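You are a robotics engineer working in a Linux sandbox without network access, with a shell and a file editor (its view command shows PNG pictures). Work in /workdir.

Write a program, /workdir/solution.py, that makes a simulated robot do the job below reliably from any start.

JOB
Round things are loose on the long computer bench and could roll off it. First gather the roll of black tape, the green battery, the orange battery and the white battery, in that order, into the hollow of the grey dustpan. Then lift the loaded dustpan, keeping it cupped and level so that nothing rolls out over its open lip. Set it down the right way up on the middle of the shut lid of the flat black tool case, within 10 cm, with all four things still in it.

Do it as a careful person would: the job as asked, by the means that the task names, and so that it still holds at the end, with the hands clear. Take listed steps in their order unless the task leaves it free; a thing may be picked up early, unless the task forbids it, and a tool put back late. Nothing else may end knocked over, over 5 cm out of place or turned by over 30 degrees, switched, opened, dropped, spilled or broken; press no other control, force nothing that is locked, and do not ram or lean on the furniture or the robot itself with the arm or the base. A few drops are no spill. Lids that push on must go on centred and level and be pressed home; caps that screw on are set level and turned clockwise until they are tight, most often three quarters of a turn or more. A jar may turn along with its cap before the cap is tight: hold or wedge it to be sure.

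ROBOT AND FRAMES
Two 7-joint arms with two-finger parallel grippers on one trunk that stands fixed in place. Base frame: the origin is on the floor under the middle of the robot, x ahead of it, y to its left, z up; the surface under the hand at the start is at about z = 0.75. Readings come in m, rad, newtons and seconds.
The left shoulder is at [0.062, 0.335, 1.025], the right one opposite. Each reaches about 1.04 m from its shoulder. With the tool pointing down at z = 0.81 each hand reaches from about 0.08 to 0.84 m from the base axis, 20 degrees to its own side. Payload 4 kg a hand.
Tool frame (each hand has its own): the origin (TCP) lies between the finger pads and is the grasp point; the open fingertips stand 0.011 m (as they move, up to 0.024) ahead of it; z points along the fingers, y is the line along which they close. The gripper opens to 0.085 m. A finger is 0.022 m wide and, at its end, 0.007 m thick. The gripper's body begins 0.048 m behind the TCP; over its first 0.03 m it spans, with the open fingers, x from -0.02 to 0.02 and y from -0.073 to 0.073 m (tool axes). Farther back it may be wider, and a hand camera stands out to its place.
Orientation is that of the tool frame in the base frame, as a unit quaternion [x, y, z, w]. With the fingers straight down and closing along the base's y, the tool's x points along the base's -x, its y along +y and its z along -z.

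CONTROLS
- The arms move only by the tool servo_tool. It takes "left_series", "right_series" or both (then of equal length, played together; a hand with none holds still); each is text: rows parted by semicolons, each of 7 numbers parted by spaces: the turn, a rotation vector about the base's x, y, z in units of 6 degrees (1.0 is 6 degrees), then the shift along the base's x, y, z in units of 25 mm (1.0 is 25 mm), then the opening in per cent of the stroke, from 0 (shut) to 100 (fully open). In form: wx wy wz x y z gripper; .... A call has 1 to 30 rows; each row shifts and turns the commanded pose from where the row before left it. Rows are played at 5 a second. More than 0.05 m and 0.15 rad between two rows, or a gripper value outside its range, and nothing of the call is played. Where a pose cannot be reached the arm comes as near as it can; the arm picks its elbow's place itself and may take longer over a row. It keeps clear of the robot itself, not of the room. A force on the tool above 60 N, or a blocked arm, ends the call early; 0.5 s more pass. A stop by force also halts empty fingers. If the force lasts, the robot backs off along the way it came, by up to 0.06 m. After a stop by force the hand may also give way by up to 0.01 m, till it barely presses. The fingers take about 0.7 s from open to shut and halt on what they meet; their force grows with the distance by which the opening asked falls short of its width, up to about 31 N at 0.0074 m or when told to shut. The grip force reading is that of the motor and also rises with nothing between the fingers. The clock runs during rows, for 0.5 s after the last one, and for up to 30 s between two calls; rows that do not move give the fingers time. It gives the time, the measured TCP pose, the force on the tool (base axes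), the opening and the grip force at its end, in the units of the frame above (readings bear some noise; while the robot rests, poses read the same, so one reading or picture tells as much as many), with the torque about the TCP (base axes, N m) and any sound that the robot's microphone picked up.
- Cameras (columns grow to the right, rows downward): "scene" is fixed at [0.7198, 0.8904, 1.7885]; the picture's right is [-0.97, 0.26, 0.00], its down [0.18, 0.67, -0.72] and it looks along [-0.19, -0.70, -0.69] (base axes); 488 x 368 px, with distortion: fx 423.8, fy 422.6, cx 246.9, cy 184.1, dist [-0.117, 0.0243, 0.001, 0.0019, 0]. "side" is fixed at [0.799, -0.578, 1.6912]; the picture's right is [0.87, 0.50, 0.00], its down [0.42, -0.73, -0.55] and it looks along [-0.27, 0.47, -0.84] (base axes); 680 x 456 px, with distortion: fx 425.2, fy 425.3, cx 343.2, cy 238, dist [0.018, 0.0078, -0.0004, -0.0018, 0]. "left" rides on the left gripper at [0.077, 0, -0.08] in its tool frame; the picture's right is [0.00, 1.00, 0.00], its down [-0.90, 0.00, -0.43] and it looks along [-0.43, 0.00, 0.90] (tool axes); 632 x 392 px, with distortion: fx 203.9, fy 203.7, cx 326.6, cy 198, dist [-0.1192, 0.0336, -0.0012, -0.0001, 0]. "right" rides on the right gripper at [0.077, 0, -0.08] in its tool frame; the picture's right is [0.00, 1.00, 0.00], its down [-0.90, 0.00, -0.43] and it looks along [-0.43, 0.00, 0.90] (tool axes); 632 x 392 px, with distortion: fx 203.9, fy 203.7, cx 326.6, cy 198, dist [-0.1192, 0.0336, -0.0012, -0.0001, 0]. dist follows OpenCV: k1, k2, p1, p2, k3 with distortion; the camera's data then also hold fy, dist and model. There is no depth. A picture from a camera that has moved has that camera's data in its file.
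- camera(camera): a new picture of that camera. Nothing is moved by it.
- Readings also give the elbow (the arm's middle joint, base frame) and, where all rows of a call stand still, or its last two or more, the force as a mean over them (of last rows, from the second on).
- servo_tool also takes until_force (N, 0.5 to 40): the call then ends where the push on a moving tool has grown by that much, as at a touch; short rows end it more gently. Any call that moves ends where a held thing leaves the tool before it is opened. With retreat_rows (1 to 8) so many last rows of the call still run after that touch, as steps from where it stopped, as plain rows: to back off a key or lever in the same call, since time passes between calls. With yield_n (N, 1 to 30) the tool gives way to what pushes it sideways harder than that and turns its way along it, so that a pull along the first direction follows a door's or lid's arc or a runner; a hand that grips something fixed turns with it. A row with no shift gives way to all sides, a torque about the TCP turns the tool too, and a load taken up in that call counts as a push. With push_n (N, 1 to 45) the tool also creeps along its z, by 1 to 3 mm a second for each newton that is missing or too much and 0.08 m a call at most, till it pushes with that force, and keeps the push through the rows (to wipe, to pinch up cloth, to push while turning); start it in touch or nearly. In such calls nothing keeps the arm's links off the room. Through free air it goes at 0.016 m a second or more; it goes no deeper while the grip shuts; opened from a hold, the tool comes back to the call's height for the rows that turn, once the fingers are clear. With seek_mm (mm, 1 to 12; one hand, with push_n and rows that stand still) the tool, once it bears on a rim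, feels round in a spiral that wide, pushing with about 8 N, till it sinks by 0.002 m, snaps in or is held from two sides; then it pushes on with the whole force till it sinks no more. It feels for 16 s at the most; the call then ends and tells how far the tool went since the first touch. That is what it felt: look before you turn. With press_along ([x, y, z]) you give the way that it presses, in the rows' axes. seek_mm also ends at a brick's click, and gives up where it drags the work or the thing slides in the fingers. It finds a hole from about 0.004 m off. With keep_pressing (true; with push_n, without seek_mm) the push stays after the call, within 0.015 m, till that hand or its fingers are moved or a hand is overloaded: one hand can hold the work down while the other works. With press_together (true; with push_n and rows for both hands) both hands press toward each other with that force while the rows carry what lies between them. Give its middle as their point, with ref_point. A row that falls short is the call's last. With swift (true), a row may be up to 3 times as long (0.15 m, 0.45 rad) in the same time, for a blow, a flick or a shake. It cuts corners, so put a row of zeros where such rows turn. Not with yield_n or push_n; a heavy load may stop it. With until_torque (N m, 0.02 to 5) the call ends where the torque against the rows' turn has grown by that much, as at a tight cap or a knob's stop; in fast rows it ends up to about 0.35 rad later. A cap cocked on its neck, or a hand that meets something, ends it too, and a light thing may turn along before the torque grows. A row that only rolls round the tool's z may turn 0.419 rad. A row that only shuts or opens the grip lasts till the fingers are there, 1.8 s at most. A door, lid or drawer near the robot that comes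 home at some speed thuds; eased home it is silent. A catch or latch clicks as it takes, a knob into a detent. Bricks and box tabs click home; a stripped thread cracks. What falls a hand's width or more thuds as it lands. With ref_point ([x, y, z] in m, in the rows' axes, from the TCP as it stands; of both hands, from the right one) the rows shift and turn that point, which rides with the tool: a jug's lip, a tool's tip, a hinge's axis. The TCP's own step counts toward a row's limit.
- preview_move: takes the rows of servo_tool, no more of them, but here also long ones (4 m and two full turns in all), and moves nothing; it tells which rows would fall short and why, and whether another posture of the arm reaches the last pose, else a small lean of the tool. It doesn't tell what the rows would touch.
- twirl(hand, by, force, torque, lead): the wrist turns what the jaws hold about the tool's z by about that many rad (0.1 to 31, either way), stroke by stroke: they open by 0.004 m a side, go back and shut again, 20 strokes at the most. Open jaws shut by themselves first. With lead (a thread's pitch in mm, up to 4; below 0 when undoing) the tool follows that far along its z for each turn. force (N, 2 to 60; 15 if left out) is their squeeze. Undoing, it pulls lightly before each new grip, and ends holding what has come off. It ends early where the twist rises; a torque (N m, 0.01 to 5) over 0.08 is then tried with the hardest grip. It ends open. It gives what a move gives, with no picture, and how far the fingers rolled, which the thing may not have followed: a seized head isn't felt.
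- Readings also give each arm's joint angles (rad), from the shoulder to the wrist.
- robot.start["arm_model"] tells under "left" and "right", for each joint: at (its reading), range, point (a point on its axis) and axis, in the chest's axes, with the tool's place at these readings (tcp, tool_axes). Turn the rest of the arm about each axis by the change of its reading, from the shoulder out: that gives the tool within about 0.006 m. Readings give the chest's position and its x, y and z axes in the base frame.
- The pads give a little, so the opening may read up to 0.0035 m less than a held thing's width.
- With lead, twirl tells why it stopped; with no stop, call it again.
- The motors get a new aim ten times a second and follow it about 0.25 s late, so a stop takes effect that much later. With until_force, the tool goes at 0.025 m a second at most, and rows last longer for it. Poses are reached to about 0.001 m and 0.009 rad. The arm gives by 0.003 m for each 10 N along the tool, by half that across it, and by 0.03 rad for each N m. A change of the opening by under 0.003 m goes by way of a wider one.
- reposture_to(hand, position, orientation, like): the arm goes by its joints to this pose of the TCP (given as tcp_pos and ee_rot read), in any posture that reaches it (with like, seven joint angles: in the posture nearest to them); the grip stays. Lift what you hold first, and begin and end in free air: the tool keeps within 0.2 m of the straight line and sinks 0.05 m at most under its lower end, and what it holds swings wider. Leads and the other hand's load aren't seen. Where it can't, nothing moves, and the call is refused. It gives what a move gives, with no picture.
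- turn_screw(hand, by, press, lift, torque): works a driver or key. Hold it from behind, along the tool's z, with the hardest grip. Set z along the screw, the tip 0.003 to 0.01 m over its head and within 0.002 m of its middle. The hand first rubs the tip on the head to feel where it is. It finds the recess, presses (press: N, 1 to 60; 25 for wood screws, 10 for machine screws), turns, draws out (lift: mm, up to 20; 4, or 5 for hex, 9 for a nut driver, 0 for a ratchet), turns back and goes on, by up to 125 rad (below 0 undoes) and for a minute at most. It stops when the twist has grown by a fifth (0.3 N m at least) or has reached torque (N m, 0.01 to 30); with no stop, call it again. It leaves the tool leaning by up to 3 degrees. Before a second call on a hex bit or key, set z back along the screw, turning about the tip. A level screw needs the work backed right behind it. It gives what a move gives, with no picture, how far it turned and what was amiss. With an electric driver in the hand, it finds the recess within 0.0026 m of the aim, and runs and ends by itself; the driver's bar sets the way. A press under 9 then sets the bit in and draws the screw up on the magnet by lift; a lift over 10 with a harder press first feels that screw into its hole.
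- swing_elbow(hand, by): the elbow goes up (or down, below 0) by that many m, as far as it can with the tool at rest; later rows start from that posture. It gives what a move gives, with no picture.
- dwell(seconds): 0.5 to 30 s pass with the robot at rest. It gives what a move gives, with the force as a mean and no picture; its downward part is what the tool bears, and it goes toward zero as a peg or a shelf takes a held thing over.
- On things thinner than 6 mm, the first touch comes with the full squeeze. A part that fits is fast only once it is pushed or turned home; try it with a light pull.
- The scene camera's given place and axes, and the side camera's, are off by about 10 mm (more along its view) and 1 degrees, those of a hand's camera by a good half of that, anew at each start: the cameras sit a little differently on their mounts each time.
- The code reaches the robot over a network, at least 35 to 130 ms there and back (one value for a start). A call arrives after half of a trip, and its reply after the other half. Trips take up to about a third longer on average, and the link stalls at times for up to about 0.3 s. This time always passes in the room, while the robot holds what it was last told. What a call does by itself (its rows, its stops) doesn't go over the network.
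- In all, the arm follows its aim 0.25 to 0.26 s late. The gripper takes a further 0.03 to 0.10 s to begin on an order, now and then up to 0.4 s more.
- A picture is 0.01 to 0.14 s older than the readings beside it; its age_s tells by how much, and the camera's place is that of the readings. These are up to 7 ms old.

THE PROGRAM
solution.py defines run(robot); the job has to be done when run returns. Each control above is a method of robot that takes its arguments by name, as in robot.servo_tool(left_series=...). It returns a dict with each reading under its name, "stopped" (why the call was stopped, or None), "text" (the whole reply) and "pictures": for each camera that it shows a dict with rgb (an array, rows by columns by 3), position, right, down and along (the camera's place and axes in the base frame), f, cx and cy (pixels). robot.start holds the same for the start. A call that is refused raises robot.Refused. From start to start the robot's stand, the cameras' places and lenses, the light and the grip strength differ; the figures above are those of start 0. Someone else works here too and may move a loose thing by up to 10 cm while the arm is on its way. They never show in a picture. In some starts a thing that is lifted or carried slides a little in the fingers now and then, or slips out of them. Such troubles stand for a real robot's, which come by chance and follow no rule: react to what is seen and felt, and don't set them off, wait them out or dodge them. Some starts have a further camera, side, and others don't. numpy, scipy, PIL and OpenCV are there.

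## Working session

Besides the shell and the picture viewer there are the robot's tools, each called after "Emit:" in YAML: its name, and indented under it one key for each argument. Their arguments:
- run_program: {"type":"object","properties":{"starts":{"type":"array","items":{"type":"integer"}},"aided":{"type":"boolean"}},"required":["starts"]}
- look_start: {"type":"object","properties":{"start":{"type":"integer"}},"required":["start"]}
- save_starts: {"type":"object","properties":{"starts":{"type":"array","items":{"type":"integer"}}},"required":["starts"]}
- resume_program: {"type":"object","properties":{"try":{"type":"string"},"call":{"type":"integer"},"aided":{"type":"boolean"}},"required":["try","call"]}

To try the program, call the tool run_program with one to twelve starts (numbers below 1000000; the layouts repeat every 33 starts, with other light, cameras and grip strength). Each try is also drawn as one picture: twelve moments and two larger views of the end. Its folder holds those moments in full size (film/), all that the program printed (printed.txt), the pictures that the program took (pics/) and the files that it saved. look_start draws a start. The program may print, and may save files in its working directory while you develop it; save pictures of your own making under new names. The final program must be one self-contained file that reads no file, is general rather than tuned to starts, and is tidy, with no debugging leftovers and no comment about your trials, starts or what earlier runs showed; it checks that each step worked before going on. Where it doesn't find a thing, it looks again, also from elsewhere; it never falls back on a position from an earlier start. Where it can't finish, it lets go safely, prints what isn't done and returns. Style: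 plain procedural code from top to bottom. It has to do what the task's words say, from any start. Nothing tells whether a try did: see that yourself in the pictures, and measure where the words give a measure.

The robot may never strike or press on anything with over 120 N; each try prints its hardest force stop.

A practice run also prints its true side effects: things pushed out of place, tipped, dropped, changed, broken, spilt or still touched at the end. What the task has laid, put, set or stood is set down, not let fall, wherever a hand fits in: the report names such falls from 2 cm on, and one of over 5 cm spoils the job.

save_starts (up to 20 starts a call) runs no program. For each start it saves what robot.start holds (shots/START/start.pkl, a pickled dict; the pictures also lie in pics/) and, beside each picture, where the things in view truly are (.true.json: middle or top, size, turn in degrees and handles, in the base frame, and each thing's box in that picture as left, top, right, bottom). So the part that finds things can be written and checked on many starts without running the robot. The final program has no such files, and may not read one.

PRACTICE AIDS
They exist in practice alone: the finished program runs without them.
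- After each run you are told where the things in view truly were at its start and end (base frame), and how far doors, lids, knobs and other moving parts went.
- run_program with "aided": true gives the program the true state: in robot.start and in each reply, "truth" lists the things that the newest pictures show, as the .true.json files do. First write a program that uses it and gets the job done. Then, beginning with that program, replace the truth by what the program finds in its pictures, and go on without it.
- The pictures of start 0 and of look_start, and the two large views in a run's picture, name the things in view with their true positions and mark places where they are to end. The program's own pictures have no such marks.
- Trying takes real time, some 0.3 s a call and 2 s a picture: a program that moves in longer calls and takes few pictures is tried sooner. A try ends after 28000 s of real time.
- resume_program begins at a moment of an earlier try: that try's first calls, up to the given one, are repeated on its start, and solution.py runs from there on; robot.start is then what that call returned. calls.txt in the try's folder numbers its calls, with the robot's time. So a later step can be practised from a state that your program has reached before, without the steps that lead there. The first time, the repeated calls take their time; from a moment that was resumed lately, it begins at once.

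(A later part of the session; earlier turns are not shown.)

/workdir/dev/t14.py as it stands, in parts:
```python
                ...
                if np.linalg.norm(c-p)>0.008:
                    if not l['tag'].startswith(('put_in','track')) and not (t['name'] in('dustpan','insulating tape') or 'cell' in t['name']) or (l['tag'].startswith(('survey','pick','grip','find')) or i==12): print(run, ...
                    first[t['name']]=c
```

Emit:
run_program:
  starts: [12,17,18,19,20,21,22,23,24,25,26,27]
  aided: true

```text
start 12: the program ran to its end; ended at 396 s after 202 calls; force stops 0; side effects: none; picture: runs/009_start12/film.png
truly, at the start (base frame, m): insulating tape middle [0.43, 0.0, 0.759], turned -90.0 degrees; dustpan top [0.48, -0.391, 0.755], turned 0.0 degrees; green cell middle [0.406, -0.165, 0.757], turned -10.0 degrees; orange cell middle [0.521, -0.054, 0.757], turned -20.0 degrees; white cell middle [0.533, -0.162, 0.757], turned 30.0 degrees; dustpan middle [0.442, -0.391, 0.782], turned 0.0 degrees; tool case lid middle [0.792, 0.315, 0.811], turned to -0.0 degrees (shut 0.0, open 100.0); cable plug middle [0.457, 0.108, 0.754], turned -55.0 degrees; monitor middle [0.781, -0.402, 0.942], turned -95.0 degrees; thin data cable middle [0.531, 0.178, 0.752]; strap buckle middle [0.642, 0.188, 0.757], turned -66.0 degrees; red meter probe middle [0.679, 0.044, 0.757], turned 125.0 degrees
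truly, at the end (base frame, m): insulating tape middle [0.769, 0.295, 0.841], turned -82.0 degrees; dustpan top [0.791, 0.312, 0.833], turned 0.0 degrees; green cell middle [0.771, 0.23, 0.839], turned -89.0 degrees; orange cell middle [0.77, 0.389, 0.839], turned -90.0 degrees; white cell middle [0.772, 0.345, 0.839], turned -89.0 degrees; dustpan middle [0.753, 0.312, 0.86], turned 0.0 degrees; tool case lid middle [0.792, 0.315, 0.811], turned to -0.0 degrees (shut 0.0, open 100.0); black tool case middle [0.779, 0.314, 0.771], turned -87.0 degrees; strap buckle middle [0.642, 0.188, 0.757], turned -66.0 degrees; blue card reader middle [0.78, 0.178, 0.77], turned -87.0 degrees; mouse cord middle [0.623, 0.439, 0.753]; thin data cable middle [0.531, 0.178, 0.752]; mouse middle [0.482, 0.401, 0.768], turned -78.0 degrees; power bank middle [0.786, 0.093, 0.762], turned -85.0 degrees; red meter probe middle [0.679, 0.044, 0.757], turned 125.0 degrees; rear black meter probe middle [0.883, 0.106, 0.757], turned 89.0 degrees
truly, parts that move: tool case lid turns from 0 (shut) to 100 (open) degrees: -0 at the start, -0 to -0 on the way, -0 at the end; near yellow multimeter dial dial turns from 0 (shut) to 120 (open) degrees: 0 at the start, 0 to 0 on the way, 0 at the end; far yellow multimeter dial dial turns from 0 (shut) to 120 (open) degrees: 0 at the start, 0 to 0 on the way, 0 at the end; monitor power button slides from 0 (shut) to 3 (open) mm: -0 at the start, -0 to -0 on the way, -0 at the end
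Done: the dustpan stands on the tool case with all four things in it.

start 17: the program ran to its end; ended at 320 s after 156 calls; force stops 0; side effects: none; picture: runs/009_start17/film.png
truly, at the start (base frame, m): insulating tape middle [0.43, 0.05, 0.759], turned -90.0 degrees; dustpan top [0.48, -0.341, 0.755], turned 0.0 degrees; green cell middle [0.406, -0.115, 0.757], turned -10.0 degrees; orange cell middle [0.521, -0.004, 0.757], turned -20.0 degrees; white cell middle [0.533, -0.112, 0.757], turned 30.0 degrees; dustpan middle [0.442, -0.341, 0.782], turned 0.0 degrees; tool case lid middle [0.792, 0.365, 0.811], turned to -0.0 degrees (shut 0.0, open 100.0); thin data cable middle [0.531, 0.228, 0.752]; cable plug middle [0.457, 0.158, 0.754], turned -55.0 degrees; monitor middle [0.781, -0.352, 0.942], turned -95.0 degrees; strap buckle middle [0.642, 0.238, 0.757], turned -66.0 degrees; red meter probe middle [0.679, 0.094, 0.757], turned 125.0 degrees; black meter probe middle [0.695, -0.204, 0.757], turned 145.0 degrees; mouse middle [0.482, 0.451, 0.768], turned -78.0 degrees; blue card reader middle [0.78, 0.228, 0.77], turned -87.0 degrees; power bank middle [0.786, 0.143, 0.762], turned -85.0 degrees
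truly, at the end (base frame, m): insulating tape middle [0.771, 0.343, 0.841], turned -90.0 degrees; dustpan top [0.794, 0.36, 0.833], turned 0.0 degrees; green cell middle [0.774, 0.29, 0.839], turned -90.0 degrees; orange cell middle [0.772, 0.442, 0.839], turned -91.0 degrees; white cell middle [0.774, 0.409, 0.839], turned -91.0 degrees; dustpan middle [0.756, 0.36, 0.86], turned 0.0 degrees; tool case lid middle [0.792, 0.365, 0.811], turned to -0.0 degrees (shut 0.0, open 100.0); black tool case middle [0.779, 0.364, 0.771], turned -87.0 degrees; strap buckle middle [0.642, 0.238, 0.757], turned -66.0 degrees; blue card reader middle [0.78, 0.228, 0.77], turned -87.0 degrees; mouse cord middle [0.623, 0.489, 0.753]; thin data cable middle [0.531, 0.228, 0.752]; mouse middle [0.482, 0.451, 0.768], turned -78.0 degrees; power bank middle [0.786, 0.143, 0.762], turned -85.0 degrees; red meter probe middle [0.679, 0.094, 0.757], turned 125.0 degrees; monitor power button middle [0.707, -0.565, 0.841], slid to -0.0 (shut 0.0, open 0.003)
truly, parts that move: tool case lid turns from 0 (shut) to 100 (open) degrees: -0 at the start, -0 to -0 on the way, -0 at the end; far yellow multimeter dial dial turns from 0 (shut) to 120 (open) degrees: 0 at the start, 0 to 0 on the way, 0 at the end; monitor power button slides from 0 (shut) to 3 (open) mm: -0 at the start, -0 to -0 on the way, -0 at the end; near yellow multimeter dial dial turns from 0 (shut) to 120 (open) degrees: 0 at the start, 0 to 0 on the way, 0 at the end
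Done: the dustpan stands on the tool case with all four things in it.

start 18: the program ran to its end; ended at 357 s after 178 calls; force stops 0; side effects: none; picture: runs/009_start18/film.png
truly, at the start (base frame, m): insulating tape middle [0.43, 0.0, 0.759], turned -90.0 degrees; dustpan top [0.48, -0.39, 0.755], turned 0.0 degrees; green cell middle [0.406, -0.165, 0.757], turned -10.0 degrees; orange cell middle [0.521, -0.054, 0.757], turned -20.0 degrees; white cell middle [0.533, -0.162, 0.757], turned 30.0 degrees; dustpan middle [0.442, -0.391, 0.782], turned 0.0 degrees; tool case lid middle [0.792, 0.315, 0.811], turned to -0.0 degrees (shut 0.0, open 100.0); cable plug middle [0.456, 0.108, 0.754], turned -55.0 degrees; thin data cable middle [0.531, 0.178, 0.752]; strap buckle middle [0.642, 0.188, 0.757], turned -66.0 degrees; red meter probe middle [0.679, 0.044, 0.757], turned 125.0 degrees; monitor middle [0.781, -0.402, 0.942], turned -95.0 degrees
truly, at the end (base frame, m): insulating tape middle [0.767, 0.295, 0.841], turned -90.0 degrees; dustpan top [0.789, 0.311, 0.833], turned 0.0 degrees; green cell middle [0.767, 0.26, 0.839], turned 90.0 degrees; orange cell middle [0.763, 0.423, 0.839], turned -87.0 degrees; white cell middle [0.765, 0.402, 0.839], turned -90.0 degrees; dustpan middle [0.751, 0.311, 0.86], turned 0.0 degrees; tool case lid middle [0.792, 0.315, 0.811], turned to -0.0 degrees (shut 0.0, open 100.0); black tool case middle [0.779, 0.314, 0.771], turned -87.0 degrees; strap buckle middle [0.642, 0.188, 0.757], turned -66.0 degrees; blue card reader middle [0.78, 0.178, 0.77], turned -87.0 degrees; mouse cord middle [0.623, 0.439, 0.753]; thin data cable middle [0.531, 0.178, 0.752]; mouse middle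 [0.482, 0.401, 0.768], turned -78.0 degrees; power bank middle [0.786, 0.094, 0.762], turned -85.0 degrees; red meter probe middle [0.679, 0.044, 0.757], turned 125.0 degrees; rear black meter probe middle [0.883, 0.106, 0.757], turned 89.0 degrees
truly, parts that move: tool case lid turns from 0 (shut) to 100 (open) degrees: -0 at the start, -0 to -0 on the way, -0 at the end; near yellow multimeter dial dial turns from 0 (shut) to 120 (open) degrees: 0 at the start, 0 to 0 on the way, 0 at the end; far yellow multimeter dial dial turns from 0 (shut) to 120 (open) degrees: 0 at the start, 0 to 0 on the way, 0 at the end; monitor power button slides from 0 (shut) to 3 (open) mm: -0 at the start, -0 to -0 on the way, -0 at the end
Done: the dustpan stands on the tool case with all four things in it.

start 19: the program ran to its end; ended at 308 s after 152 calls; force stops 0; side effects: none; picture: runs/009_start19/film.png
truly, at the start (base frame, m): insulating tape middle [0.43, 0.1, 0.759], turned -90.0 degrees; dustpan top [0.48, -0.291, 0.755], turned 0.0 degrees; green cell middle [0.406, -0.065, 0.757], turned -10.0 degrees; orange cell middle [0.521, 0.046, 0.757], turned -20.0 degrees; white cell middle [0.533, -0.062, 0.757], turned 30.0 degrees; dustpan middle [0.442, -0.291, 0.782], turned 0.0 degrees; tool case lid middle [0.792, 0.415, 0.811], turned to -0.0 degrees (shut 0.0, open 100.0); cable plug middle [0.457, 0.208, 0.754], turned -55.0 degrees; thin data cable middle [0.531, 0.278, 0.752]; monitor middle [0.781, -0.302, 0.942], turned -95.0 degrees; strap buckle middle [0.642, 0.288, 0.757], turned -66.0 degrees; red meter probe middle [0.679, 0.144, 0.757], turned 125.0 degrees; red test lead middle [0.678, -0.027, 0.757]
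truly, at the end (base frame, m): insulating tape middle [0.767, 0.392, 0.841], turned -90.0 degrees; dustpan top [0.792, 0.409, 0.833], turned 0.0 degrees; green cell middle [0.771, 0.353, 0.839], turned 90.0 degrees; orange cell middle [0.769, 0.51, 0.839], turned 90.0 degrees; white cell middle [0.772, 0.465, 0.839], turned 90.0 degrees; dustpan middle [0.754, 0.409, 0.86], turned 0.0 degrees; tool case lid middle [0.792, 0.415, 0.811], turned to -0.0 degrees (shut 0.0, open 100.0); black tool case middle [0.779, 0.414, 0.771], turned -87.0 degrees; strap buckle middle [0.642, 0.288, 0.757], turned -66.0 degrees; blue card reader middle [0.78, 0.278, 0.77], turned -87.0 degrees; mouse cord middle [0.623, 0.539, 0.753]; thin data cable middle [0.531, 0.278, 0.752]; mouse middle [0.482, 0.501, 0.768], turned -78.0 degrees; power bank middle [0.786, 0.193, 0.762], turned -85.0 degrees; red meter probe middle [0.679, 0.144, 0.757], turned 125.0 degrees; rear black meter probe middle [0.883, 0.206, 0.757], turned 89.0 degrees
truly, parts that move: tool case lid turns from 0 (shut) to 100 (open) degrees: -0 at the start, -0 to -0 on the way, -0 at the end; near yellow multimeter dial dial turns from 0 (shut) to 120 (open) degrees: 0 at the start, 0 to 0 on the way, 0 at the end; monitor power button slides from 0 (shut) to 3 (open) mm: -0 at the start, -0 to -0 on the way, -0 at the end; far yellow multimeter dial dial turns from 0 (shut) to 120 (open) degrees: 0 at the start, 0 to 0 on the way, 0 at the end
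Done: the dustpan stands on the tool case with all four things in it.

start 20: the program ran to its end; ended at 311 s after 155 calls; force stops 0; side effects: none; picture: runs/009_start20/film.png
truly, at the start (base frame, m): insulating tape middle [0.43, 0.05, 0.759], turned -90.0 degrees; dustpan top [0.48, -0.341, 0.755], turned 0.0 degrees; green cell middle [0.406, -0.115, 0.757], turned -10.0 degrees; orange cell middle [0.521, -0.004, 0.757], turned -20.0 degrees; white cell middle [0.533, -0.112, 0.757], turned 30.0 degrees; dustpan middle [0.442, -0.341, 0.782], turned 0.0 degrees; tool case lid middle [0.792, 0.365, 0.811], turned to -0.0 degrees (shut 0.0, open 100.0); monitor middle [0.781, -0.352, 0.942], turned -95.0 degrees; cable plug middle [0.457, 0.158, 0.754], turned -55.0 degrees; thin data cable middle [0.531, 0.228, 0.752]; black meter probe middle [0.695, -0.204, 0.757], turned 145.0 degrees; strap buckle middle [0.642, 0.238, 0.757], turned -66.0 degrees; red test lead middle [0.678, -0.077, 0.757]; red meter probe middle [0.679, 0.094, 0.757], turned 125.0 degrees
truly, at the end (base frame, m): insulating tape middle [0.77, 0.343, 0.841], turned -85.0 degrees; dustpan top [0.793, 0.359, 0.833], turned 0.0 degrees; green cell middle [0.773, 0.273, 0.839], turned 86.0 degrees; orange cell middle [0.771, 0.422, 0.839], turned 85.0 degrees; white cell middle [0.773, 0.384, 0.839], turned 89.0 degrees; dustpan middle [0.755, 0.359, 0.86], turned 0.0 degrees; tool case lid middle [0.792, 0.365, 0.811], turned to -0.0 degrees (shut 0.0, open 100.0); black tool case middle [0.779, 0.364, 0.771], turned -87.0 degrees; strap buckle middle [0.642, 0.238, 0.757], turned -66.0 degrees; blue card reader middle [0.78, 0.228, 0.77], turned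 -87.0 degrees; mouse cord middle [0.623, 0.489, 0.753]; thin data cable middle [0.531, 0.228, 0.752]; mouse middle [0.482, 0.451, 0.768], turned -78.0 degrees; power bank middle [0.786, 0.143, 0.762], turned -85.0 degrees; red meter probe middle [0.679, 0.094, 0.757], turned 125.0 degrees; rear black meter probe middle [0.883, 0.156, 0.757], turned 89.0 degrees
truly, parts that move: tool case lid turns from 0 (shut) to 100 (open) degrees: -0 at the start, -0 to -0 on the way, -0 at the end; near yellow multimeter dial dial turns from 0 (shut) to 120 (open) degrees: 0 at the start, 0 to 0 on the way, 0 at the end; monitor power button slides from 0 (shut) to 3 (open) mm: -0 at the start, -0 to -0 on the way, -0 at the end; far yellow multimeter dial dial turns from 0 (shut) to 120 (open) degrees: 0 at the start, 0 to 0 on the way, 0 at the end
Done: the dustpan stands on the tool case with all four things in it.

start 21: the program ran to its end; ended at 374 s after 179 calls; force stops 0; side effects: none; picture: runs/009_start21/film.png
truly, at the start (base frame, m): insulating tape middle [0.43, 0.0, 0.759], turned -90.0 degrees; dustpan top [0.48, -0.391, 0.755], turned 0.0 degrees; green cell middle [0.406, -0.165, 0.757], turned -10.0 degrees; orange cell middle [0.521, -0.054, 0.757], turned -20.0 degrees; white cell middle [0.533, -0.162, 0.757], turned 30.0 degrees; dustpan middle [0.442, -0.391, 0.782], turned 0.0 degrees; tool case lid middle [0.792, 0.315, 0.811], turned to -0.0 degrees (shut 0.0, open 100.0); monitor middle [0.781, -0.402, 0.942], turned -95.0 degrees; cable plug middle [0.457, 0.108, 0.754], turned -55.0 degrees; thin data cable middle [0.531, 0.178, 0.752]; red meter probe middle [0.679, 0.044, 0.757], turned 125.0 degrees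; strap buckle middle [0.642, 0.188, 0.757], turned -66.0 degrees; black meter probe middle [0.695, -0.254, 0.757], turned 145.0 degrees; red test lead middle [0.678, -0.127, 0.757]; near yellow multimeter dial dial middle [0.792, -0.073, 0.793], turned to 0.0 degrees (shut 0.0, open 120.0); power bank middle [0.786, 0.093, 0.762], turned -85.0 degrees
truly, at the end (base frame, m): insulating tape middle [0.768, 0.295, 0.841], turned -89.0 degrees; dustpan top [0.792, 0.311, 0.833], turned 0.0 degrees; green cell middle [0.771, 0.235, 0.839], turned -90.0 degrees; orange cell middle [0.772, 0.386, 0.839], turned -90.0 degrees; white cell middle [0.771, 0.346, 0.839], turned -90.0 degrees; dustpan middle [0.754, 0.311, 0.86], turned 0.0 degrees; tool case lid middle [0.792, 0.315, 0.811], turned to -0.0 degrees (shut 0.0, open 100.0); black tool case middle [0.779, 0.314, 0.771], turned -87.0 degrees; strap buckle middle [0.642, 0.188, 0.757], turned -66.0 degrees; blue card reader middle [0.78, 0.178, 0.77], turned -87.0 degrees; mouse cord middle [0.623, 0.439, 0.753]; thin data cable middle [0.531, 0.178, 0.752]; mouse middle [0.482, 0.401, 0.768], turned -78.0 degrees; power bank middle [0.786, 0.093, 0.762], turned -85.0 degrees; red meter probe middle [0.679, 0.044, 0.757], turned 125.0 degrees; rear black meter probe middle [0.883, 0.106, 0.757], turned 89.0 degrees
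truly, parts that move: tool case lid turns from 0 (shut) to 100 (open) degrees: -0 at the start, -0 to -0 on the way, -0 at the end; near yellow multimeter dial dial turns from 0 (shut) to 120 (open) degrees: 0 at the start, 0 to 0 on the way, 0 at the end; far yellow multimeter dial dial turns from 0 (shut) to 120 (open) degrees: 0 at the start, 0 to 0 on the way, 0 at the end; monitor power button slides from 0 (shut) to 3 (open) mm: -0 at the start, -0 to -0 on the way, -0 at the end
Done: the dustpan stands on the tool case with all four things in it.

start 22: the program ran to its end; ended at 304 s after 149 calls; force stops 0; side effects: none; picture: runs/009_start22/film.png
truly, at the start (base frame, m): insulating tape middle [0.43, 0.1, 0.759], turned -90.0 degrees; dustpan top [0.48, -0.291, 0.755], turned 0.0 degrees; green cell middle [0.406, -0.065, 0.757], turned -10.0 degrees; orange cell middle [0.521, 0.046, 0.757], turned -20.0 degrees; white cell middle [0.533, -0.062, 0.757], turned 30.0 degrees; dustpan middle [0.442, -0.291, 0.782], turned 0.0 degrees; tool case lid middle [0.792, 0.415, 0.811], turned to -0.0 degrees (shut 0.0, open 100.0); monitor middle [0.781, -0.302, 0.942], turned -95.0 degrees; cable plug middle [0.457, 0.208, 0.754], turned -55.0 degrees; thin data cable middle [0.531, 0.278, 0.752]; strap buckle middle [0.642, 0.288, 0.757], turned -66.0 degrees; black meter probe middle [0.695, -0.154, 0.757], turned 145.0 degrees; red meter probe middle [0.679, 0.144, 0.757], turned 125.0 degrees; mouse middle [0.482, 0.501, 0.768], turned -78.0 degrees; monitor cord middle [0.86, -0.26, 0.864]; red test lead middle [0.678, -0.027, 0.757]
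truly, at the end (base frame, m): insulating tape middle [0.767, 0.391, 0.841], turned -90.0 degrees; dustpan top [0.791, 0.408, 0.833], turned 0.0 degrees; green cell middle [0.77, 0.334, 0.839], turned -90.0 degrees; orange cell middle [0.77, 0.485, 0.839], turned -90.0 degrees; white cell middle [0.767, 0.468, 0.839], turned 91.0 degrees; dustpan middle [0.753, 0.408, 0.86], turned 0.0 degrees; tool case lid middle [0.792, 0.415, 0.811], turned to -0.0 degrees (shut 0.0, open 100.0); black tool case middle [0.779, 0.414, 0.771], turned -87.0 degrees; strap buckle middle [0.642, 0.288, 0.757], turned -66.0 degrees; blue card reader middle [0.78, 0.278, 0.77], turned -87.0 degrees; mouse cord middle [0.623, 0.539, 0.753]; thin data cable middle [0.531, 0.278, 0.752]; mouse middle [0.482, 0.501, 0.768], turned -78.0 degrees; power bank middle [0.786, 0.193, 0.762], turned -85.0 degrees; red meter probe middle [0.679, 0.144, 0.757], turned 125.0 degrees; rear black meter probe middle [0.883, 0.206, 0.757], turned 89.0 degrees
truly, parts that move: tool case lid turns from 0 (shut) to 100 (open) degrees: -0 at the start, -0 to -0 on the way, -0 at the end; near yellow multimeter dial dial turns from 0 (shut) to 120 (open) degrees: 0 at the start, 0 to 0 on the way, 0 at the end; monitor power button slides from 0 (shut) to 3 (open) mm: -0 at the start, -0 to -0 on the way, -0 at the end; far yellow multimeter dial dial turns from 0 (shut) to 120 (open) degrees: 0 at the start, 0 to 0 on the way, 0 at the end
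Done: the dustpan stands on the tool case with all four things in it.

start 23: the program ran to its end; ended at 321 s after 156 calls; force stops 0; side effects: none; picture: runs/009_start23/film.png
truly, at the start (base frame, m): insulating tape middle [0.43, 0.05, 0.759], turned -90.0 degrees; dustpan top [0.48, -0.341, 0.755], turned 0.0 degrees; green cell middle [0.406, -0.115, 0.757], turned -10.0 degrees; orange cell middle [0.521, -0.004, 0.757], turned -20.0 degrees; white cell middle [0.533, -0.112, 0.757], turned 30.0 degrees; dustpan middle [0.442, -0.341, 0.782], turned 0.0 degrees; tool case lid middle [0.792, 0.365, 0.811], turned to -0.0 degrees (shut 0.0, open 100.0); cable plug middle [0.457, 0.158, 0.754], turned -55.0 degrees; thin data cable middle [0.531, 0.228, 0.752]; strap buckle middle [0.642, 0.238, 0.757], turned -66.0 degrees; red meter probe middle [0.679, 0.094, 0.757], turned 125.0 degrees; red test lead middle [0.678, -0.077, 0.757]; monitor middle [0.781, -0.352, 0.942], turned -95.0 degrees; mouse middle [0.482, 0.451, 0.768], turned -78.0 degrees; power bank middle [0.786, 0.143, 0.762], turned -85.0 degrees
truly, at the end (base frame, m): insulating tape middle [0.77, 0.342, 0.841], turned -91.0 degrees; dustpan top [0.792, 0.359, 0.833], turned 0.0 degrees; green cell middle [0.769, 0.306, 0.839], turned 90.0 degrees; orange cell middle [0.77, 0.455, 0.839], turned 90.0 degrees; white cell middle [0.768, 0.409, 0.839], turned 98.0 degrees; dustpan middle [0.754, 0.359, 0.86], turned 0.0 degrees; tool case lid middle [0.792, 0.365, 0.811], turned to -0.0 degrees (shut 0.0, open 100.0); black tool case middle [0.779, 0.364, 0.771], turned -87.0 degrees; strap buckle middle [0.642, 0.238, 0.757], turned -66.0 degrees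; blue card reader middle [0.78, 0.228, 0.77], turned -87.0 degrees; mouse cord middle [0.623, 0.489, 0.753]; thin data cable middle [0.531, 0.228, 0.752]; mouse middle [0.482, 0.451, 0.768], turned -78.0 degrees; power bank middle [0.786, 0.143, 0.762], turned -85.0 degrees; red meter probe middle [0.679, 0.094, 0.757], turned 125.0 degrees; rear black meter probe middle [0.883, 0.156, 0.757], turned 89.0 degrees
truly, parts that move: tool case lid turns from 0 (shut) to 100 (open) degrees: -0 at the start, -0 to -0 on the way, -0 at the end; near yellow multimeter dial dial turns from 0 (shut) to 120 (open) degrees: 0 at the start, 0 to 0 on the way, 0 at the end; monitor power button slides from 0 (shut) to 3 (open) mm: -0 at the start, -0 to -0 on the way, -0 at the end; far yellow multimeter dial dial turns from 0 (shut) to 120 (open) degrees: 0 at the start, 0 to 0 on the way, 0 at the end
Done: the dustpan stands on the tool case with all four things in it.

start 24: the program ran to its end; ended at 313 s after 152 calls; force stops 0; side effects: none; picture: runs/009_start24/film.png
truly, at the start (base frame, m): insulating tape middle [0.43, 0.05, 0.759], turned -90.0 degrees; dustpan top [0.48, -0.34, 0.755], turned 0.0 degrees; green cell middle [0.406, -0.115, 0.757], turned -10.0 degrees; orange cell middle [0.521, -0.004, 0.757], turned -20.0 degrees; white cell middle [0.533, -0.112, 0.757], turned 30.0 degrees; dustpan middle [0.442, -0.341, 0.782], turned 0.0 degrees; tool case lid middle [0.792, 0.365, 0.811], turned to -0.0 degrees (shut 0.0, open 100.0); cable plug middle [0.456, 0.158, 0.754], turned -55.0 degrees; thin data cable middle [0.531, 0.228, 0.752]; monitor middle [0.781, -0.352, 0.942], turned -95.0 degrees; red meter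 probe middle [0.679, 0.094, 0.757], turned 125.0 degrees; strap buckle middle [0.642, 0.238, 0.757], turned -66.0 degrees; red test lead middle [0.678, -0.077, 0.757]
truly, at the end (base frame, m): insulating tape middle [0.766, 0.342, 0.841], turned -90.0 degrees; dustpan top [0.791, 0.358, 0.833], turned 0.0 degrees; green cell middle [0.767, 0.302, 0.839], turned 91.0 degrees; orange cell middle [0.764, 0.467, 0.839], turned 90.0 degrees; white cell middle [0.765, 0.434, 0.839], turned 90.0 degrees; dustpan middle [0.753, 0.358, 0.86], turned 0.0 degrees; tool case lid middle [0.792, 0.365, 0.811], turned to -0.0 degrees (shut 0.0, open 100.0); black tool case middle [0.779, 0.364, 0.771], turned -87.0 degrees; strap buckle middle [0.642, 0.238, 0.757], turned -66.0 degrees; blue card reader middle [0.78, 0.228, 0.77], turned -87.0 degrees; mouse cord middle [0.623, 0.489, 0.753]; thin data cable middle [0.531, 0.228, 0.752]; mouse middle [0.482, 0.451, 0.768], turned -78.0 degrees; power bank middle [0.786, 0.144, 0.762], turned -85.0 degrees; red meter probe middle [0.679, 0.094, 0.757], turned 125.0 degrees; rear black meter probe middle [0.883, 0.156, 0.757], turned 89.0 degrees
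truly, parts that move: tool case lid turns from 0 (shut) to 100 (open) degrees: -0 at the start, -0 to -0 on the way, -0 at the end; near yellow multimeter dial dial turns from 0 (shut) to 120 (open) degrees: 0 at the start, 0 to 0 on the way, 0 at the end; monitor power button slides from 0 (shut) to 3 (open) mm: -0 at the start, -0 to -0 on the way, -0 at the end; far yellow multimeter dial dial turns from 0 (shut) to 120 (open) degrees: 0 at the start, 0 to 0 on the way, 0 at the end
Done: the dustpan stands on the tool case with all four things in it.

start 25: the program ran to its end; ended at 324 s after 159 calls; force stops 0; side effects: none; picture: runs/009_start25/film.png
truly, at the start (base frame, m): insulating tape middle [0.43, 0.05, 0.759], turned -90.0 degrees; dustpan top [0.48, -0.341, 0.755], turned 0.0 degrees; green cell middle [0.406, -0.115, 0.757], turned -10.0 degrees; orange cell middle [0.521, -0.004, 0.757], turned -20.0 degrees; white cell middle [0.533, -0.112, 0.757], turned 30.0 degrees; dustpan middle [0.442, -0.341, 0.782], turned 0.0 degrees; tool case lid middle [0.792, 0.365, 0.811], turned to -0.0 degrees (shut 0.0, open 100.0); cable plug middle [0.457, 0.158, 0.754], turned -55.0 degrees; thin data cable middle [0.531, 0.228, 0.752]; strap buckle middle [0.642, 0.238, 0.757], turned -66.0 degrees; monitor middle [0.781, -0.352, 0.942], turned -95.0 degrees; red meter probe middle [0.679, 0.094, 0.757], turned 125.0 degrees; red test lead middle [0.678, -0.077, 0.757]
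truly, at the end (base frame, m): insulating tape middle [0.768, 0.345, 0.841], turned -86.0 degrees; dustpan top [0.79, 0.36, 0.833], turned 0.0 degrees; green cell middle [0.766, 0.284, 0.839], turned -90.0 degrees; orange cell middle [0.766, 0.429, 0.839], turned -90.0 degrees; white cell middle [0.765, 0.399, 0.839], turned -90.0 degrees; dustpan middle [0.752, 0.36, 0.86], turned 0.0 degrees; tool case lid middle [0.792, 0.365, 0.811], turned to -0.0 degrees (shut 0.0, open 100.0); black tool case middle [0.779, 0.364, 0.771], turned -87.0 degrees; strap buckle middle [0.642, 0.238, 0.757], turned -66.0 degrees; blue card reader middle [0.78, 0.228, 0.77], turned -87.0 degrees; mouse cord middle [0.623, 0.489, 0.753]; thin data cable middle [0.531, 0.228, 0.752]; mouse middle [0.482, 0.451, 0.768], turned -78.0 degrees; power bank middle [0.786, 0.143, 0.762], turned -85.0 degrees; red meter probe middle [0.679, 0.094, 0.757], turned 125.0 degrees; rear black meter probe middle [0.883, 0.156, 0.757], turned 89.0 degrees
truly, parts that move: tool case lid turns from 0 (shut) to 100 (open) degrees: -0 at the start, -0 to -0 on the way, -0 at the end; near yellow multimeter dial dial turns from 0 (shut) to 120 (open) degrees: 0 at the start, 0 to 0 on the way, 0 at the end; monitor power button slides from 0 (shut) to 3 (open) mm: -0 at the start, -0 to -0 on the way, -0 at the end; far yellow multimeter dial dial turns from 0 (shut) to 120 (open) degrees: 0 at the start, 0 to 0 on the way, 0 at the end
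Done: the dustpan stands on the tool case with all four things in it.

start 26: the program ran to its end; ended at 326 s after 158 calls; force stops 0; side effects: none; picture: runs/009_start26/film.png
truly, at the start (base frame, m): insulating tape middle [0.43, 0.05, 0.759], turned -90.0 degrees; dustpan top [0.48, -0.341, 0.755], turned 0.0 degrees; green cell middle [0.406, -0.115, 0.757], turned -10.0 degrees; orange cell middle [0.521, -0.004, 0.757], turned -20.0 degrees; white cell middle [0.533, -0.112, 0.757], turned 30.0 degrees; dustpan middle [0.442, -0.341, 0.782], turned 0.0 degrees; tool case lid middle [0.792, 0.365, 0.811], turned to -0.0 degrees (shut 0.0, open 100.0); cable plug middle [0.457, 0.158, 0.754], turned -55.0 degrees; thin data cable middle [0.531, 0.228, 0.752]; red meter probe middle [0.679, 0.094, 0.757], turned 125.0 degrees; strap buckle middle [0.642, 0.238, 0.757], turned -66.0 degrees; red test lead middle [0.678, -0.077, 0.757]; monitor middle [0.781, -0.352, 0.942], turned -95.0 degrees; near yellow multimeter dial dial middle [0.792, -0.023, 0.793], turned to 0.0 degrees (shut 0.0, open 120.0); power bank middle [0.786, 0.143, 0.762], turned -85.0 degrees; rear black test lead middle [0.802, 0.052, 0.765]
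truly, at the end (base frame, m): insulating tape middle [0.767, 0.343, 0.841], turned -83.0 degrees; dustpan top [0.79, 0.358, 0.833], turned 0.0 degrees; green cell middle [0.768, 0.294, 0.839], turned -92.0 degrees; orange cell middle [0.768, 0.45, 0.839], turned 91.0 degrees; white cell middle [0.769, 0.413, 0.839], turned -91.0 degrees; dustpan middle [0.752, 0.358, 0.86], turned 0.0 degrees; tool case lid middle [0.792, 0.365, 0.811], turned to -0.0 degrees (shut 0.0, open 100.0); black tool case middle [0.779, 0.364, 0.771], turned -87.0 degrees; strap buckle middle [0.642, 0.238, 0.757], turned -66.0 degrees; blue card reader middle [0.78, 0.228, 0.77], turned -87.0 degrees; mouse cord middle [0.623, 0.489, 0.753]; thin data cable middle [0.531, 0.228, 0.752]; mouse middle [0.482, 0.451, 0.768], turned -78.0 degrees; power bank middle [0.786, 0.143, 0.762], turned -85.0 degrees; red meter probe middle [0.679, 0.094, 0.757], turned 125.0 degrees; rear black meter probe middle [0.883, 0.156, 0.757], turned 89.0 degrees
truly, parts that move: tool case lid turns from 0 (shut) to 100 (open) degrees: -0 at the start, -0 to -0 on the way, -0 at the end; near yellow multimeter dial dial turns from 0 (shut) to 120 (open) degrees: 0 at the start, 0 to 0 on the way, 0 at the end; monitor power button slides from 0 (shut) to 3 (open) mm: -0 at the start, -0 to -0 on the way, -0 at the end; far yellow multimeter dial dial turns from 0 (shut) to 120 (open) degrees: 0 at the start, 0 to 0 on the way, 0 at the end
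Done: the dustpan stands on the tool case with all four things in it.

start 27: the program ran to its end; ended at 314 s after 152 calls; force stops 0; side effects: none; picture: runs/009_start27/film.png
truly, at the start (base frame, m): insulating tape middle [0.43, 0.05, 0.759], turned -90.0 degrees; dustpan top [0.48, -0.341, 0.755], turned 0.0 degrees; green cell middle [0.406, -0.115, 0.757], turned -10.0 degrees; orange cell middle [0.521, -0.004, 0.757], turned -20.0 degrees; white cell middle [0.533, -0.112, 0.757], turned 30.0 degrees; dustpan middle [0.442, -0.341, 0.782], turned 0.0 degrees; tool case lid middle [0.792, 0.365, 0.811], turned to -0.0 degrees (shut 0.0, open 100.0); cable plug middle [0.457, 0.158, 0.754], turned -55.0 degrees; thin data cable middle [0.531, 0.228, 0.752]; strap buckle middle [0.642, 0.238, 0.757], turned -66.0 degrees; red meter probe middle [0.679, 0.094, 0.757], turned 125.0 degrees; monitor middle [0.781, -0.352, 0.942], turned -95.0 degrees; red test lead middle [0.678, -0.077, 0.757]; mouse middle [0.482, 0.451, 0.768], turned -78.0 degrees
truly, at the end (base frame, m): insulating tape middle [0.767, 0.344, 0.841], turned -90.0 degrees; dustpan top [0.791, 0.359, 0.833], turned 0.0 degrees; green cell middle [0.766, 0.309, 0.839], turned 90.0 degrees; orange cell middle [0.766, 0.469, 0.839], turned 84.0 degrees; white cell middle [0.764, 0.418, 0.839], turned 90.0 degrees; dustpan middle [0.753, 0.359, 0.86], turned 0.0 degrees; tool case lid middle [0.792, 0.365, 0.811], turned to -0.0 degrees (shut 0.0, open 100.0); black tool case middle [0.779, 0.364, 0.771], turned -87.0 degrees; strap buckle middle [0.642, 0.238, 0.757], turned -66.0 degrees; blue card reader middle [0.78, 0.228, 0.77], turned -87.0 degrees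; mouse cord middle [0.623, 0.489, 0.753]; thin data cable middle [0.531, 0.228, 0.752]; mouse middle [0.482, 0.451, 0.768], turned -78.0 degrees; power bank middle [0.786, 0.143, 0.762], turned -85.0 degrees; red meter probe middle [0.679, 0.094, 0.757], turned 125.0 degrees; monitor power button middle [0.707, -0.565, 0.841], slid to -0.0 (shut 0.0, open 0.003)
truly, parts that move: tool case lid turns from 0 (shut) to 100 (open) degrees: -0 at the start, -0 to -0 on the way, -0 at the end; monitor power button slides from 0 (shut) to 3 (open) mm: -0 at the start, -0 to -0 on the way, -0 at the end; near yellow multimeter dial dial turns from 0 (shut) to 120 (open) degrees: 0 at the start, 0 to 0 on the way, 0 at the end; far yellow multimeter dial dial turns from 0 (shut) to 120 (open) degrees: 0 at the start, 0 to 0 on the way, 0 at the end
Done: the dustpan stands on the tool case with all four things in it.
```

```bash
cd /workdir && python3 dev/sum.py runs/009_* | cut -c1-260 | grep -v -E '! [0-9]+ (green|white|orang|black) e' | sed -e "s/'overvi'/ov/; s/'pick_u'/pk/; s/'put_in'/put/; s/'find_c': 1, //; s/'grip_p'/gp/; s/'track_'/tr/; s/'case_s': 1, //; s/'check_'/ck/; s/pan:overvi/pOv/; s/pan:put_in/pPut/; s/case:find_c/cF/; s/pan:grip_p/pGr/; s/case:case_s/cR/; s/pan:check_/pCk/"
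```

```text
009_start12 {ov: 7, pk: 5, put: 5, gp: 6, tr: 18, ck: 1} real 860
   min pOv=0.67 black=0.54 green=0.7 orang=0.74 white=0.72 pPut=0.77 pGr=0.4 track=0.71 cF=0.49 cR=0.34 pCk=0.83
   holds [('31', [-0.2, 0.0, 0.2]), ('52', [-0.1, -0.2, 2.5])]
   ! 30 pGr None
009_start17 {ov: 5, pk: 4, put: 4, gp: 3, tr: 13, ck: 1} real 713
   min pOv=0.72 black=0.73 green=0.69 orang=0.75 white=0.74 pPut=0.77 cF=0.55 pGr=0.65 track=0.76 cR=0.34 pCk=0.8
   holds [('29', [0.0, 0.1, -0.1])]
009_start18 {ov: 7, pk: 4, put: 4, gp: 6, tr: 17, ck: 1} real 759
   min pOv=0.62 black=0.61 green=0.67 orang=0.7 white=0.69 pPut=0.71 pGr=0.31 track=0.54 cF=0.49 cR=0.31 pCk=0.84
   holds [('29', [0.0, 0.0, -0.1])]
   ! 24 black missed 0.44
   ! 28 pGr None
009_start19 {ov: 5, pk: 4, put: 4, gp: 3, tr: 13, ck: 1} real 682
   min pOv=0.82 black=0.69 green=0.74 orang=0.68 white=0.75 pPut=0.73 cF=0.46 pGr=0.69 track=0.72 cR=0.39 pCk=0.83
   holds [('29', [0.1, 0.0, -0.1])]
009_start20 {ov: 5, pk: 4, put: 4, gp: 3, tr: 14, ck: 1} real 658
   min pOv=0.74 black=0.72 green=0.71 orang=0.74 white=0.72 pPut=0.74 cF=0.53 pGr=0.71 track=0.76 cR=0.33 pCk=0.83
   holds [('29', [0.0, 0.0, -0.1]), ('30', [-0.2, -0.0, 2.5])]
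009_start21 {ov: 7, pk: 5, put: 4, gp: 6, tr: 17, ck: 1} real 768
   min pOv=0.64 black=0.65 green=0.7 orang=0.73 white=0.73 pPut=0.76 pGr=0.41 track=0.78 cF=0.56 cR=0.31 pCk=0.85
   holds [('30', [-0.1, 0.2, 1.1])]
   ! 85 r pick_up [ 0.43 -0.002 0.773 0. 0. 0. ] False e [ 0.4 0.3 6.4 0.1 0.3 -0.2] F [-0.7, -0.6, 0.8] M [-0.07, 0.01, -0.03] w 0.085 STOP stopped in row 8 (right hand): the force on the tool changed by as much as was asked; the comm
   ! 29 pGr None
009_start22 {ov: 5, pk: 4, put: 4, gp: 3, tr: 13, ck: 1} real 617
   min pOv=0.8 black=0.68 green=0.7 orang=0.74 white=0.77 pPut=0.61 cF=0.45 pGr=0.58 track=0.7 cR=0.42 pCk=0.8
   holds [('29', [0.2, 0.1, 1.1])]
009_start23 {ov: 5, pk: 4, put: 4, gp: 3, tr: 13, ck: 1} real 668
   min pOv=0.77 black=0.6 green=0.74 orang=0.72 white=0.78 pPut=0.69 cF=0.51 pGr=0.73 track=0.76 cR=0.44 pCk=0.8
   holds [('29', [0.0, 0.0, 0.0])]
009_start24 {ov: 5, pk: 4, put: 4, gp: 3, tr: 14, ck: 1} real 667
   min pOv=0.78 black=0.69 green=0.71 orang=0.74 white=0.74 pPut=0.78 cF=0.51 pGr=0.68 track=0.5 cR=0.41 pCk=0.84
   holds [('29', [0.0, 0.0, 0.1]), ('37', [-1.5, -0.4, 6.8])]
009_start25 {ov: 5, pk: 4, put: 4, gp: 3, tr: 14, ck: 1} real 756
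   min pOv=0.76 black=0.71 green=0.71 orang=0.76 white=0.74 pPut=0.7 cF=0.51 pGr=0.74 track=0.72 cR=0.38 pCk=0.85
   holds [('29', [-0.6, 0.0, 3.9])]
009_start26 {ov: 5, pk: 4, put: 4, gp: 3, tr: 15, ck: 1} real 748
   min pOv=0.75 black=0.73 green=0.65 orang=0.74 white=0.71 pPut=0.77 cF=0.5 pGr=0.72 track=0.64 cR=0.33 pCk=0.81
   holds [('29', [0.2, 0.1, -0.2]), ('37', [0.2, 0.3, 2.3]), ('43', [-3.2, -0.5, 8.2])]
009_start27 {ov: 5, pk: 4, put: 4, gp: 3, tr: 13, ck: 1} real 709
   min pOv=0.79 black=0.57 green=0.71 orang=0.73 white=0.76 pPut=0.8 cF=0.54 pGr=0.67 track=0.67 cR=0.44 pCk=0.83
   holds [('29', [0.1, -0.2, 1.1])]
```

```bash
cd /workdir && awk '/^PIC 12 /,/^PIC 27 /' runs/009_start12/log.txt | grep -E 'PIC|fingers|False|STOP|w 0\.00' | cut -c1-175 | sed -E 's/<[a-z_<]+//; s/ +/ /g' | head -40; echo; awk '/^PIC 13 /,/^PIC 16 /' runs/009_start21/log.txt | sed -E 's/ +/ /g' | cut -c1-200
```

```text
PIC 12 right overview> pan [0.442, -0.391, 0.782] 0.0 tilt 0 [0.75, 0.814]
PIC 13 right pick_up pan [0.442, -0.391, 0.782] 0.0 tilt 0 [0.75, 0.814]
 fingers 0 0.0558 38.5 [-0.6, -0.4, -0.2] 
PIC 14 right put_in_pan pan [0.442, -0.391, 0.782] 0.0 tilt 0 [0.75, 0.814]
96 r put_in_pan [ 0.458 -0.407 0.77 0.3 0. 0. ] False e [-0.8 0.5 18.8 0.2 -0.1 -0.1] F [-0.4, -0.4, 0.3] M [0.02, 0.01, -0.01] w 0.0555 STOP stopped in row 7 (r
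110 r put_in_pan [ 0.432 -0.001 0.773 -0.229 0.114 0.115] False e [ 0.7 -0.5 11.4 -0.1 -0.1 -0. ] F [-0.7, 0.1, 0.6] M [-0.04, 0.02, 0.0] w 0.0555 STOP stopped in row 9 (ri
 fingers 0.067 0.0662 0.1 [0.7, 0.4, 0.9] 
PIC 15 right overview> pan [0.442, -0.391, 0.782] 0.0 tilt 0 [0.75, 0.814]
PIC 16 right pick_up pan [0.442, -0.391, 0.782] 0.0 tilt 0 [0.75, 0.814]
 fingers 0 0.0553 38.3 [-1.0, -0.3, -0.1] 
PIC 17 right put_in_pan pan [0.442, -0.391, 0.782] 0.0 tilt 0 [0.75, 0.814]
147 r put_in_pan [ 0.458 -0.407 0.77 0.15 0. 0. ] False e [-0.3 -0.6 13.1 -0. 0.1 0.1] F [-0.8, 0.3, 0.5] M [0.03, 0.01, -0.02] w 0.0555 STOP stopped in row 8 (r
 fingers 0.067 0.0663 0.0 [-0.2, -0.1, -0.1] 
PIC 18 right overview> pan [0.442, -0.391, 0.782] 0.0 tilt 0 [0.75, 0.814]
PIC 19 right pick_up pan [0.442, -0.391, 0.782] 0.0 tilt 0 [0.75, 0.814]
 fingers 0 0.0142 39.1 [-0.1, 0.5, 0.2] 
PIC 20 right put_in_pan pan [0.442, -0.391, 0.782] 0.0 tilt 0 [0.75, 0.814]
188 r put_in_pan [ 0.458 -0.466 0.773 0.4 0. 0. ] False e [ 0.2 0.1 6. -0.2 -0. 0. ] F [-1.1, -0.1, 0.3] M [-0.01, -0.03, -0.01] w 0.0136 STOP stopped in row 1
 fingers 0.025 0.0244 0.0 [0.4, -0.1, 0.2] 
PIC 21 right overview> pan [0.442, -0.391, 0.782] 0.0 tilt 0 [0.75, 0.814]
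PIC 22 right pick_up pan [0.442, -0.391, 0.782] 0.0 tilt 0 [0.75, 0.814]
 fingers 0 0.0138 39.0 [-0.3, -0.8, -0.1] 
PIC 23 right put_in_pan pan [0.442, -0.391, 0.782] 0.0 tilt 0 [0.75, 0.814]
226 r put_in_pan [ 0.457 -0.318 0.773 0.45 0. 0. ] False e [ 0.2 -0.5 5.6 0. -0.2 -0.3] F [0.4, 0.3, 0.9] M [0.03, 0.05, 0.01] w 0.0138 STOP stopped in row 10 (ri
 fingers 0.025 0.0244 0.2 [-0.2, -0.3, -1.2] 
PIC 24 right overview> pan [0.442, -0.391, 0.782] 0.0 tilt 0 [0.75, 0.814]
PIC 25 right pick_up pan [0.442, -0.391, 0.782] 0.0 tilt 0 [0.75, 0.814]
 fingers 0 0.0136 38.8 [0.7, -0.4, -0.3] 
PIC 26 right put_in_pan pan [0.442, -0.391, 0.782] 0.0 tilt 0 [0.75, 0.814]
268 r put_in_pan [ 0.458 -0.352 0.773 0.15 0. 0. ] False e [-0.3 0.4 6.8 -0.3 0.2 0.3] F [-0.8, -0.5, 1.3] M [0.0, -0.02, 0.01] w 0.0136 STOP stopped in row 10 (
 fingers 0.025 0.0244 0.2 [0.0, 0.3, 1.2] 
PIC 27 right overview> pan [0.442, -0.391, 0.782] 0.0 tilt 0 [0.75, 0.814]

PIC 13 right pick_up<fetch<do_job<run<run<<modu pan [0.442, -0.391, 0.782] 0.0 tilt 0 [0.75, 0.814]
 things black 0.82 [ 0.43 -0.002 5.6 ] e[ 0. -2.] | green 0.00 | orang 0.08 | white 0.02 |
82 r pick_up [ 0.43 -0.002 0.823 0. 0. 0. ] True e [-0.9 -1.1 -0.6 0.1 -0.1 -0.2] F [-0.5, 0.4, 0.4] M [0.0, 0.03, -0.04] w 0.085 
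85 r pick_up [ 0.43 -0.002 0.773 0. 0. 0. ] False e [ 0.4 0.3 6.4 0.1 0.3 -0.2] F [-0.7, -0.6, 0.8] M [-0.07, 0.01, -0.03] w 0.085 STOP stopped in row 8 (right hand): the force on the tool changed by 
86 r let_go [ 0.43 -0.002 0.859 0.115 0.344 -0.23 ] True e [ 0. 0.2 0.1 -0. 0.1 0.7] F [0.2, 0.3, -0.5] M [0.0, 0.02, 0.03] w 0.085 
89 r overview [ 0.47 -0.2 1.04 0. 8. 0. ] True e [-0.2 -0.6 0.4 -0.2 -0.1 0. ] F [-0.1, 0.2, 0.3] M [0.0, -0.02, 0.0] w 0.085 
PIC 14 right overview<do_job<run<run<<module> pan [0.442, -0.391, 0.782] 0.0 tilt 0 [0.75, 0.814]
 outline pan [ 0.397 -0.394 0.6 ] 0.65 e [ 1. -2.7 0.6]
 things black 0.84 [ 0.422 -0.072 3.15 ] e[ 0. -2.] | green 0.70 [ 0.406 -0.168 258. ] e[-0. -3.] | orang 0.75 [ 0.521 -0.054 252. ] e[0. 0.] | white 0.76 [ 0.53 -0.165 300. ] e[-3. -3.] |
99 r pick_up [ 0.422 -0.072 0.86 0. 0. 0. ] True e [-0.6 0.6 0.2 0.1 -0.2 -0.5] F [-1.1, 1.1, -0.5] M [-0.04, 0.01, -0.02] w 0.085 
PIC 15 right pick_up<fetch<do_job<run<run<<modu pan [0.442, -0.391, 0.782] 0.0 tilt 0 [0.75, 0.814]
 things black 0.83 [ 0.422 -0.072 -3.75 ] e[ 0. -2.] | green 0.00 | orang 0.00 | white 0.02 |
102 r pick_up [ 0.422 -0.072 0.823 0. 0. 0. ] True e [ 0.5 0. -1. 0.1 0.2 0.2] F [1.0, -0.8, -0.3] M [-0.03, 0.05, -0.03] w 0.085 
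105 r pick_up [ 0.422 -0.072 0.773 0. 0. 0. ] True e [ 0.2 -0.9 0.3 -0.3 0.1 0.1] F [-0.5, -0.1, -0.4] M [0.03, -0.04, 0.01] w 0.085 
 fingers 0 0.0559 30.6 [0.0, 0.5, -0.6] 
108 r put_in_pan [ 0.422 -0.073 0.822 -0.344 0. 0. ] True e [ 0.2 0.6 -0. -0. -0.1 -0.3] F [1.1, 0.4, -0.9] M [-0.02, -0.02, 0.03] w 0.0559 
111 r put_in_pan [ 0.545 -0.222 0.822 -0.344 0. 0. ] True e [ 0.1 -0.2 -0.4 0.1 0.2 0.3] F [0.3, -0.1, -0.4] M [0.04, 0.02, 0.01] w 0.0559 
112 r put_in_pan [ 0.545 -0.222 0.822 0.6 0. 0. ] True e [-0.2 -0.4 0.5 -0. 0.3 -0.2] F [0.2, 0.0, -0.6] M [-0.01, -0.01, 0.01] w 0.0559 
115 r put_in_pan [ 0.537 -0.407 0.822 0.6 0. 0. ] True e [-0.2 -0.4 -0.9 -0. -0.3 -0.2] F [-0.3, -0.5, -0.3] M [0.04, 0.01, -0.01] w 0.0559 
116 r put_in_pan [ 0.457 -0.408 0.822 0.6 0. 0. ] True e [ 0.3 0.9 0.2 -0. 0. 0.2] F [0.8, -0.7, -1.6] M [0.02, 0.04, 0.02] w 0.0559 
PIC 16 right put_in_pan<fetch<do_job<run<run<<m pan [0.442, -0.391, 0.782] 0.0 tilt 0 [0.75, 0.814]
```

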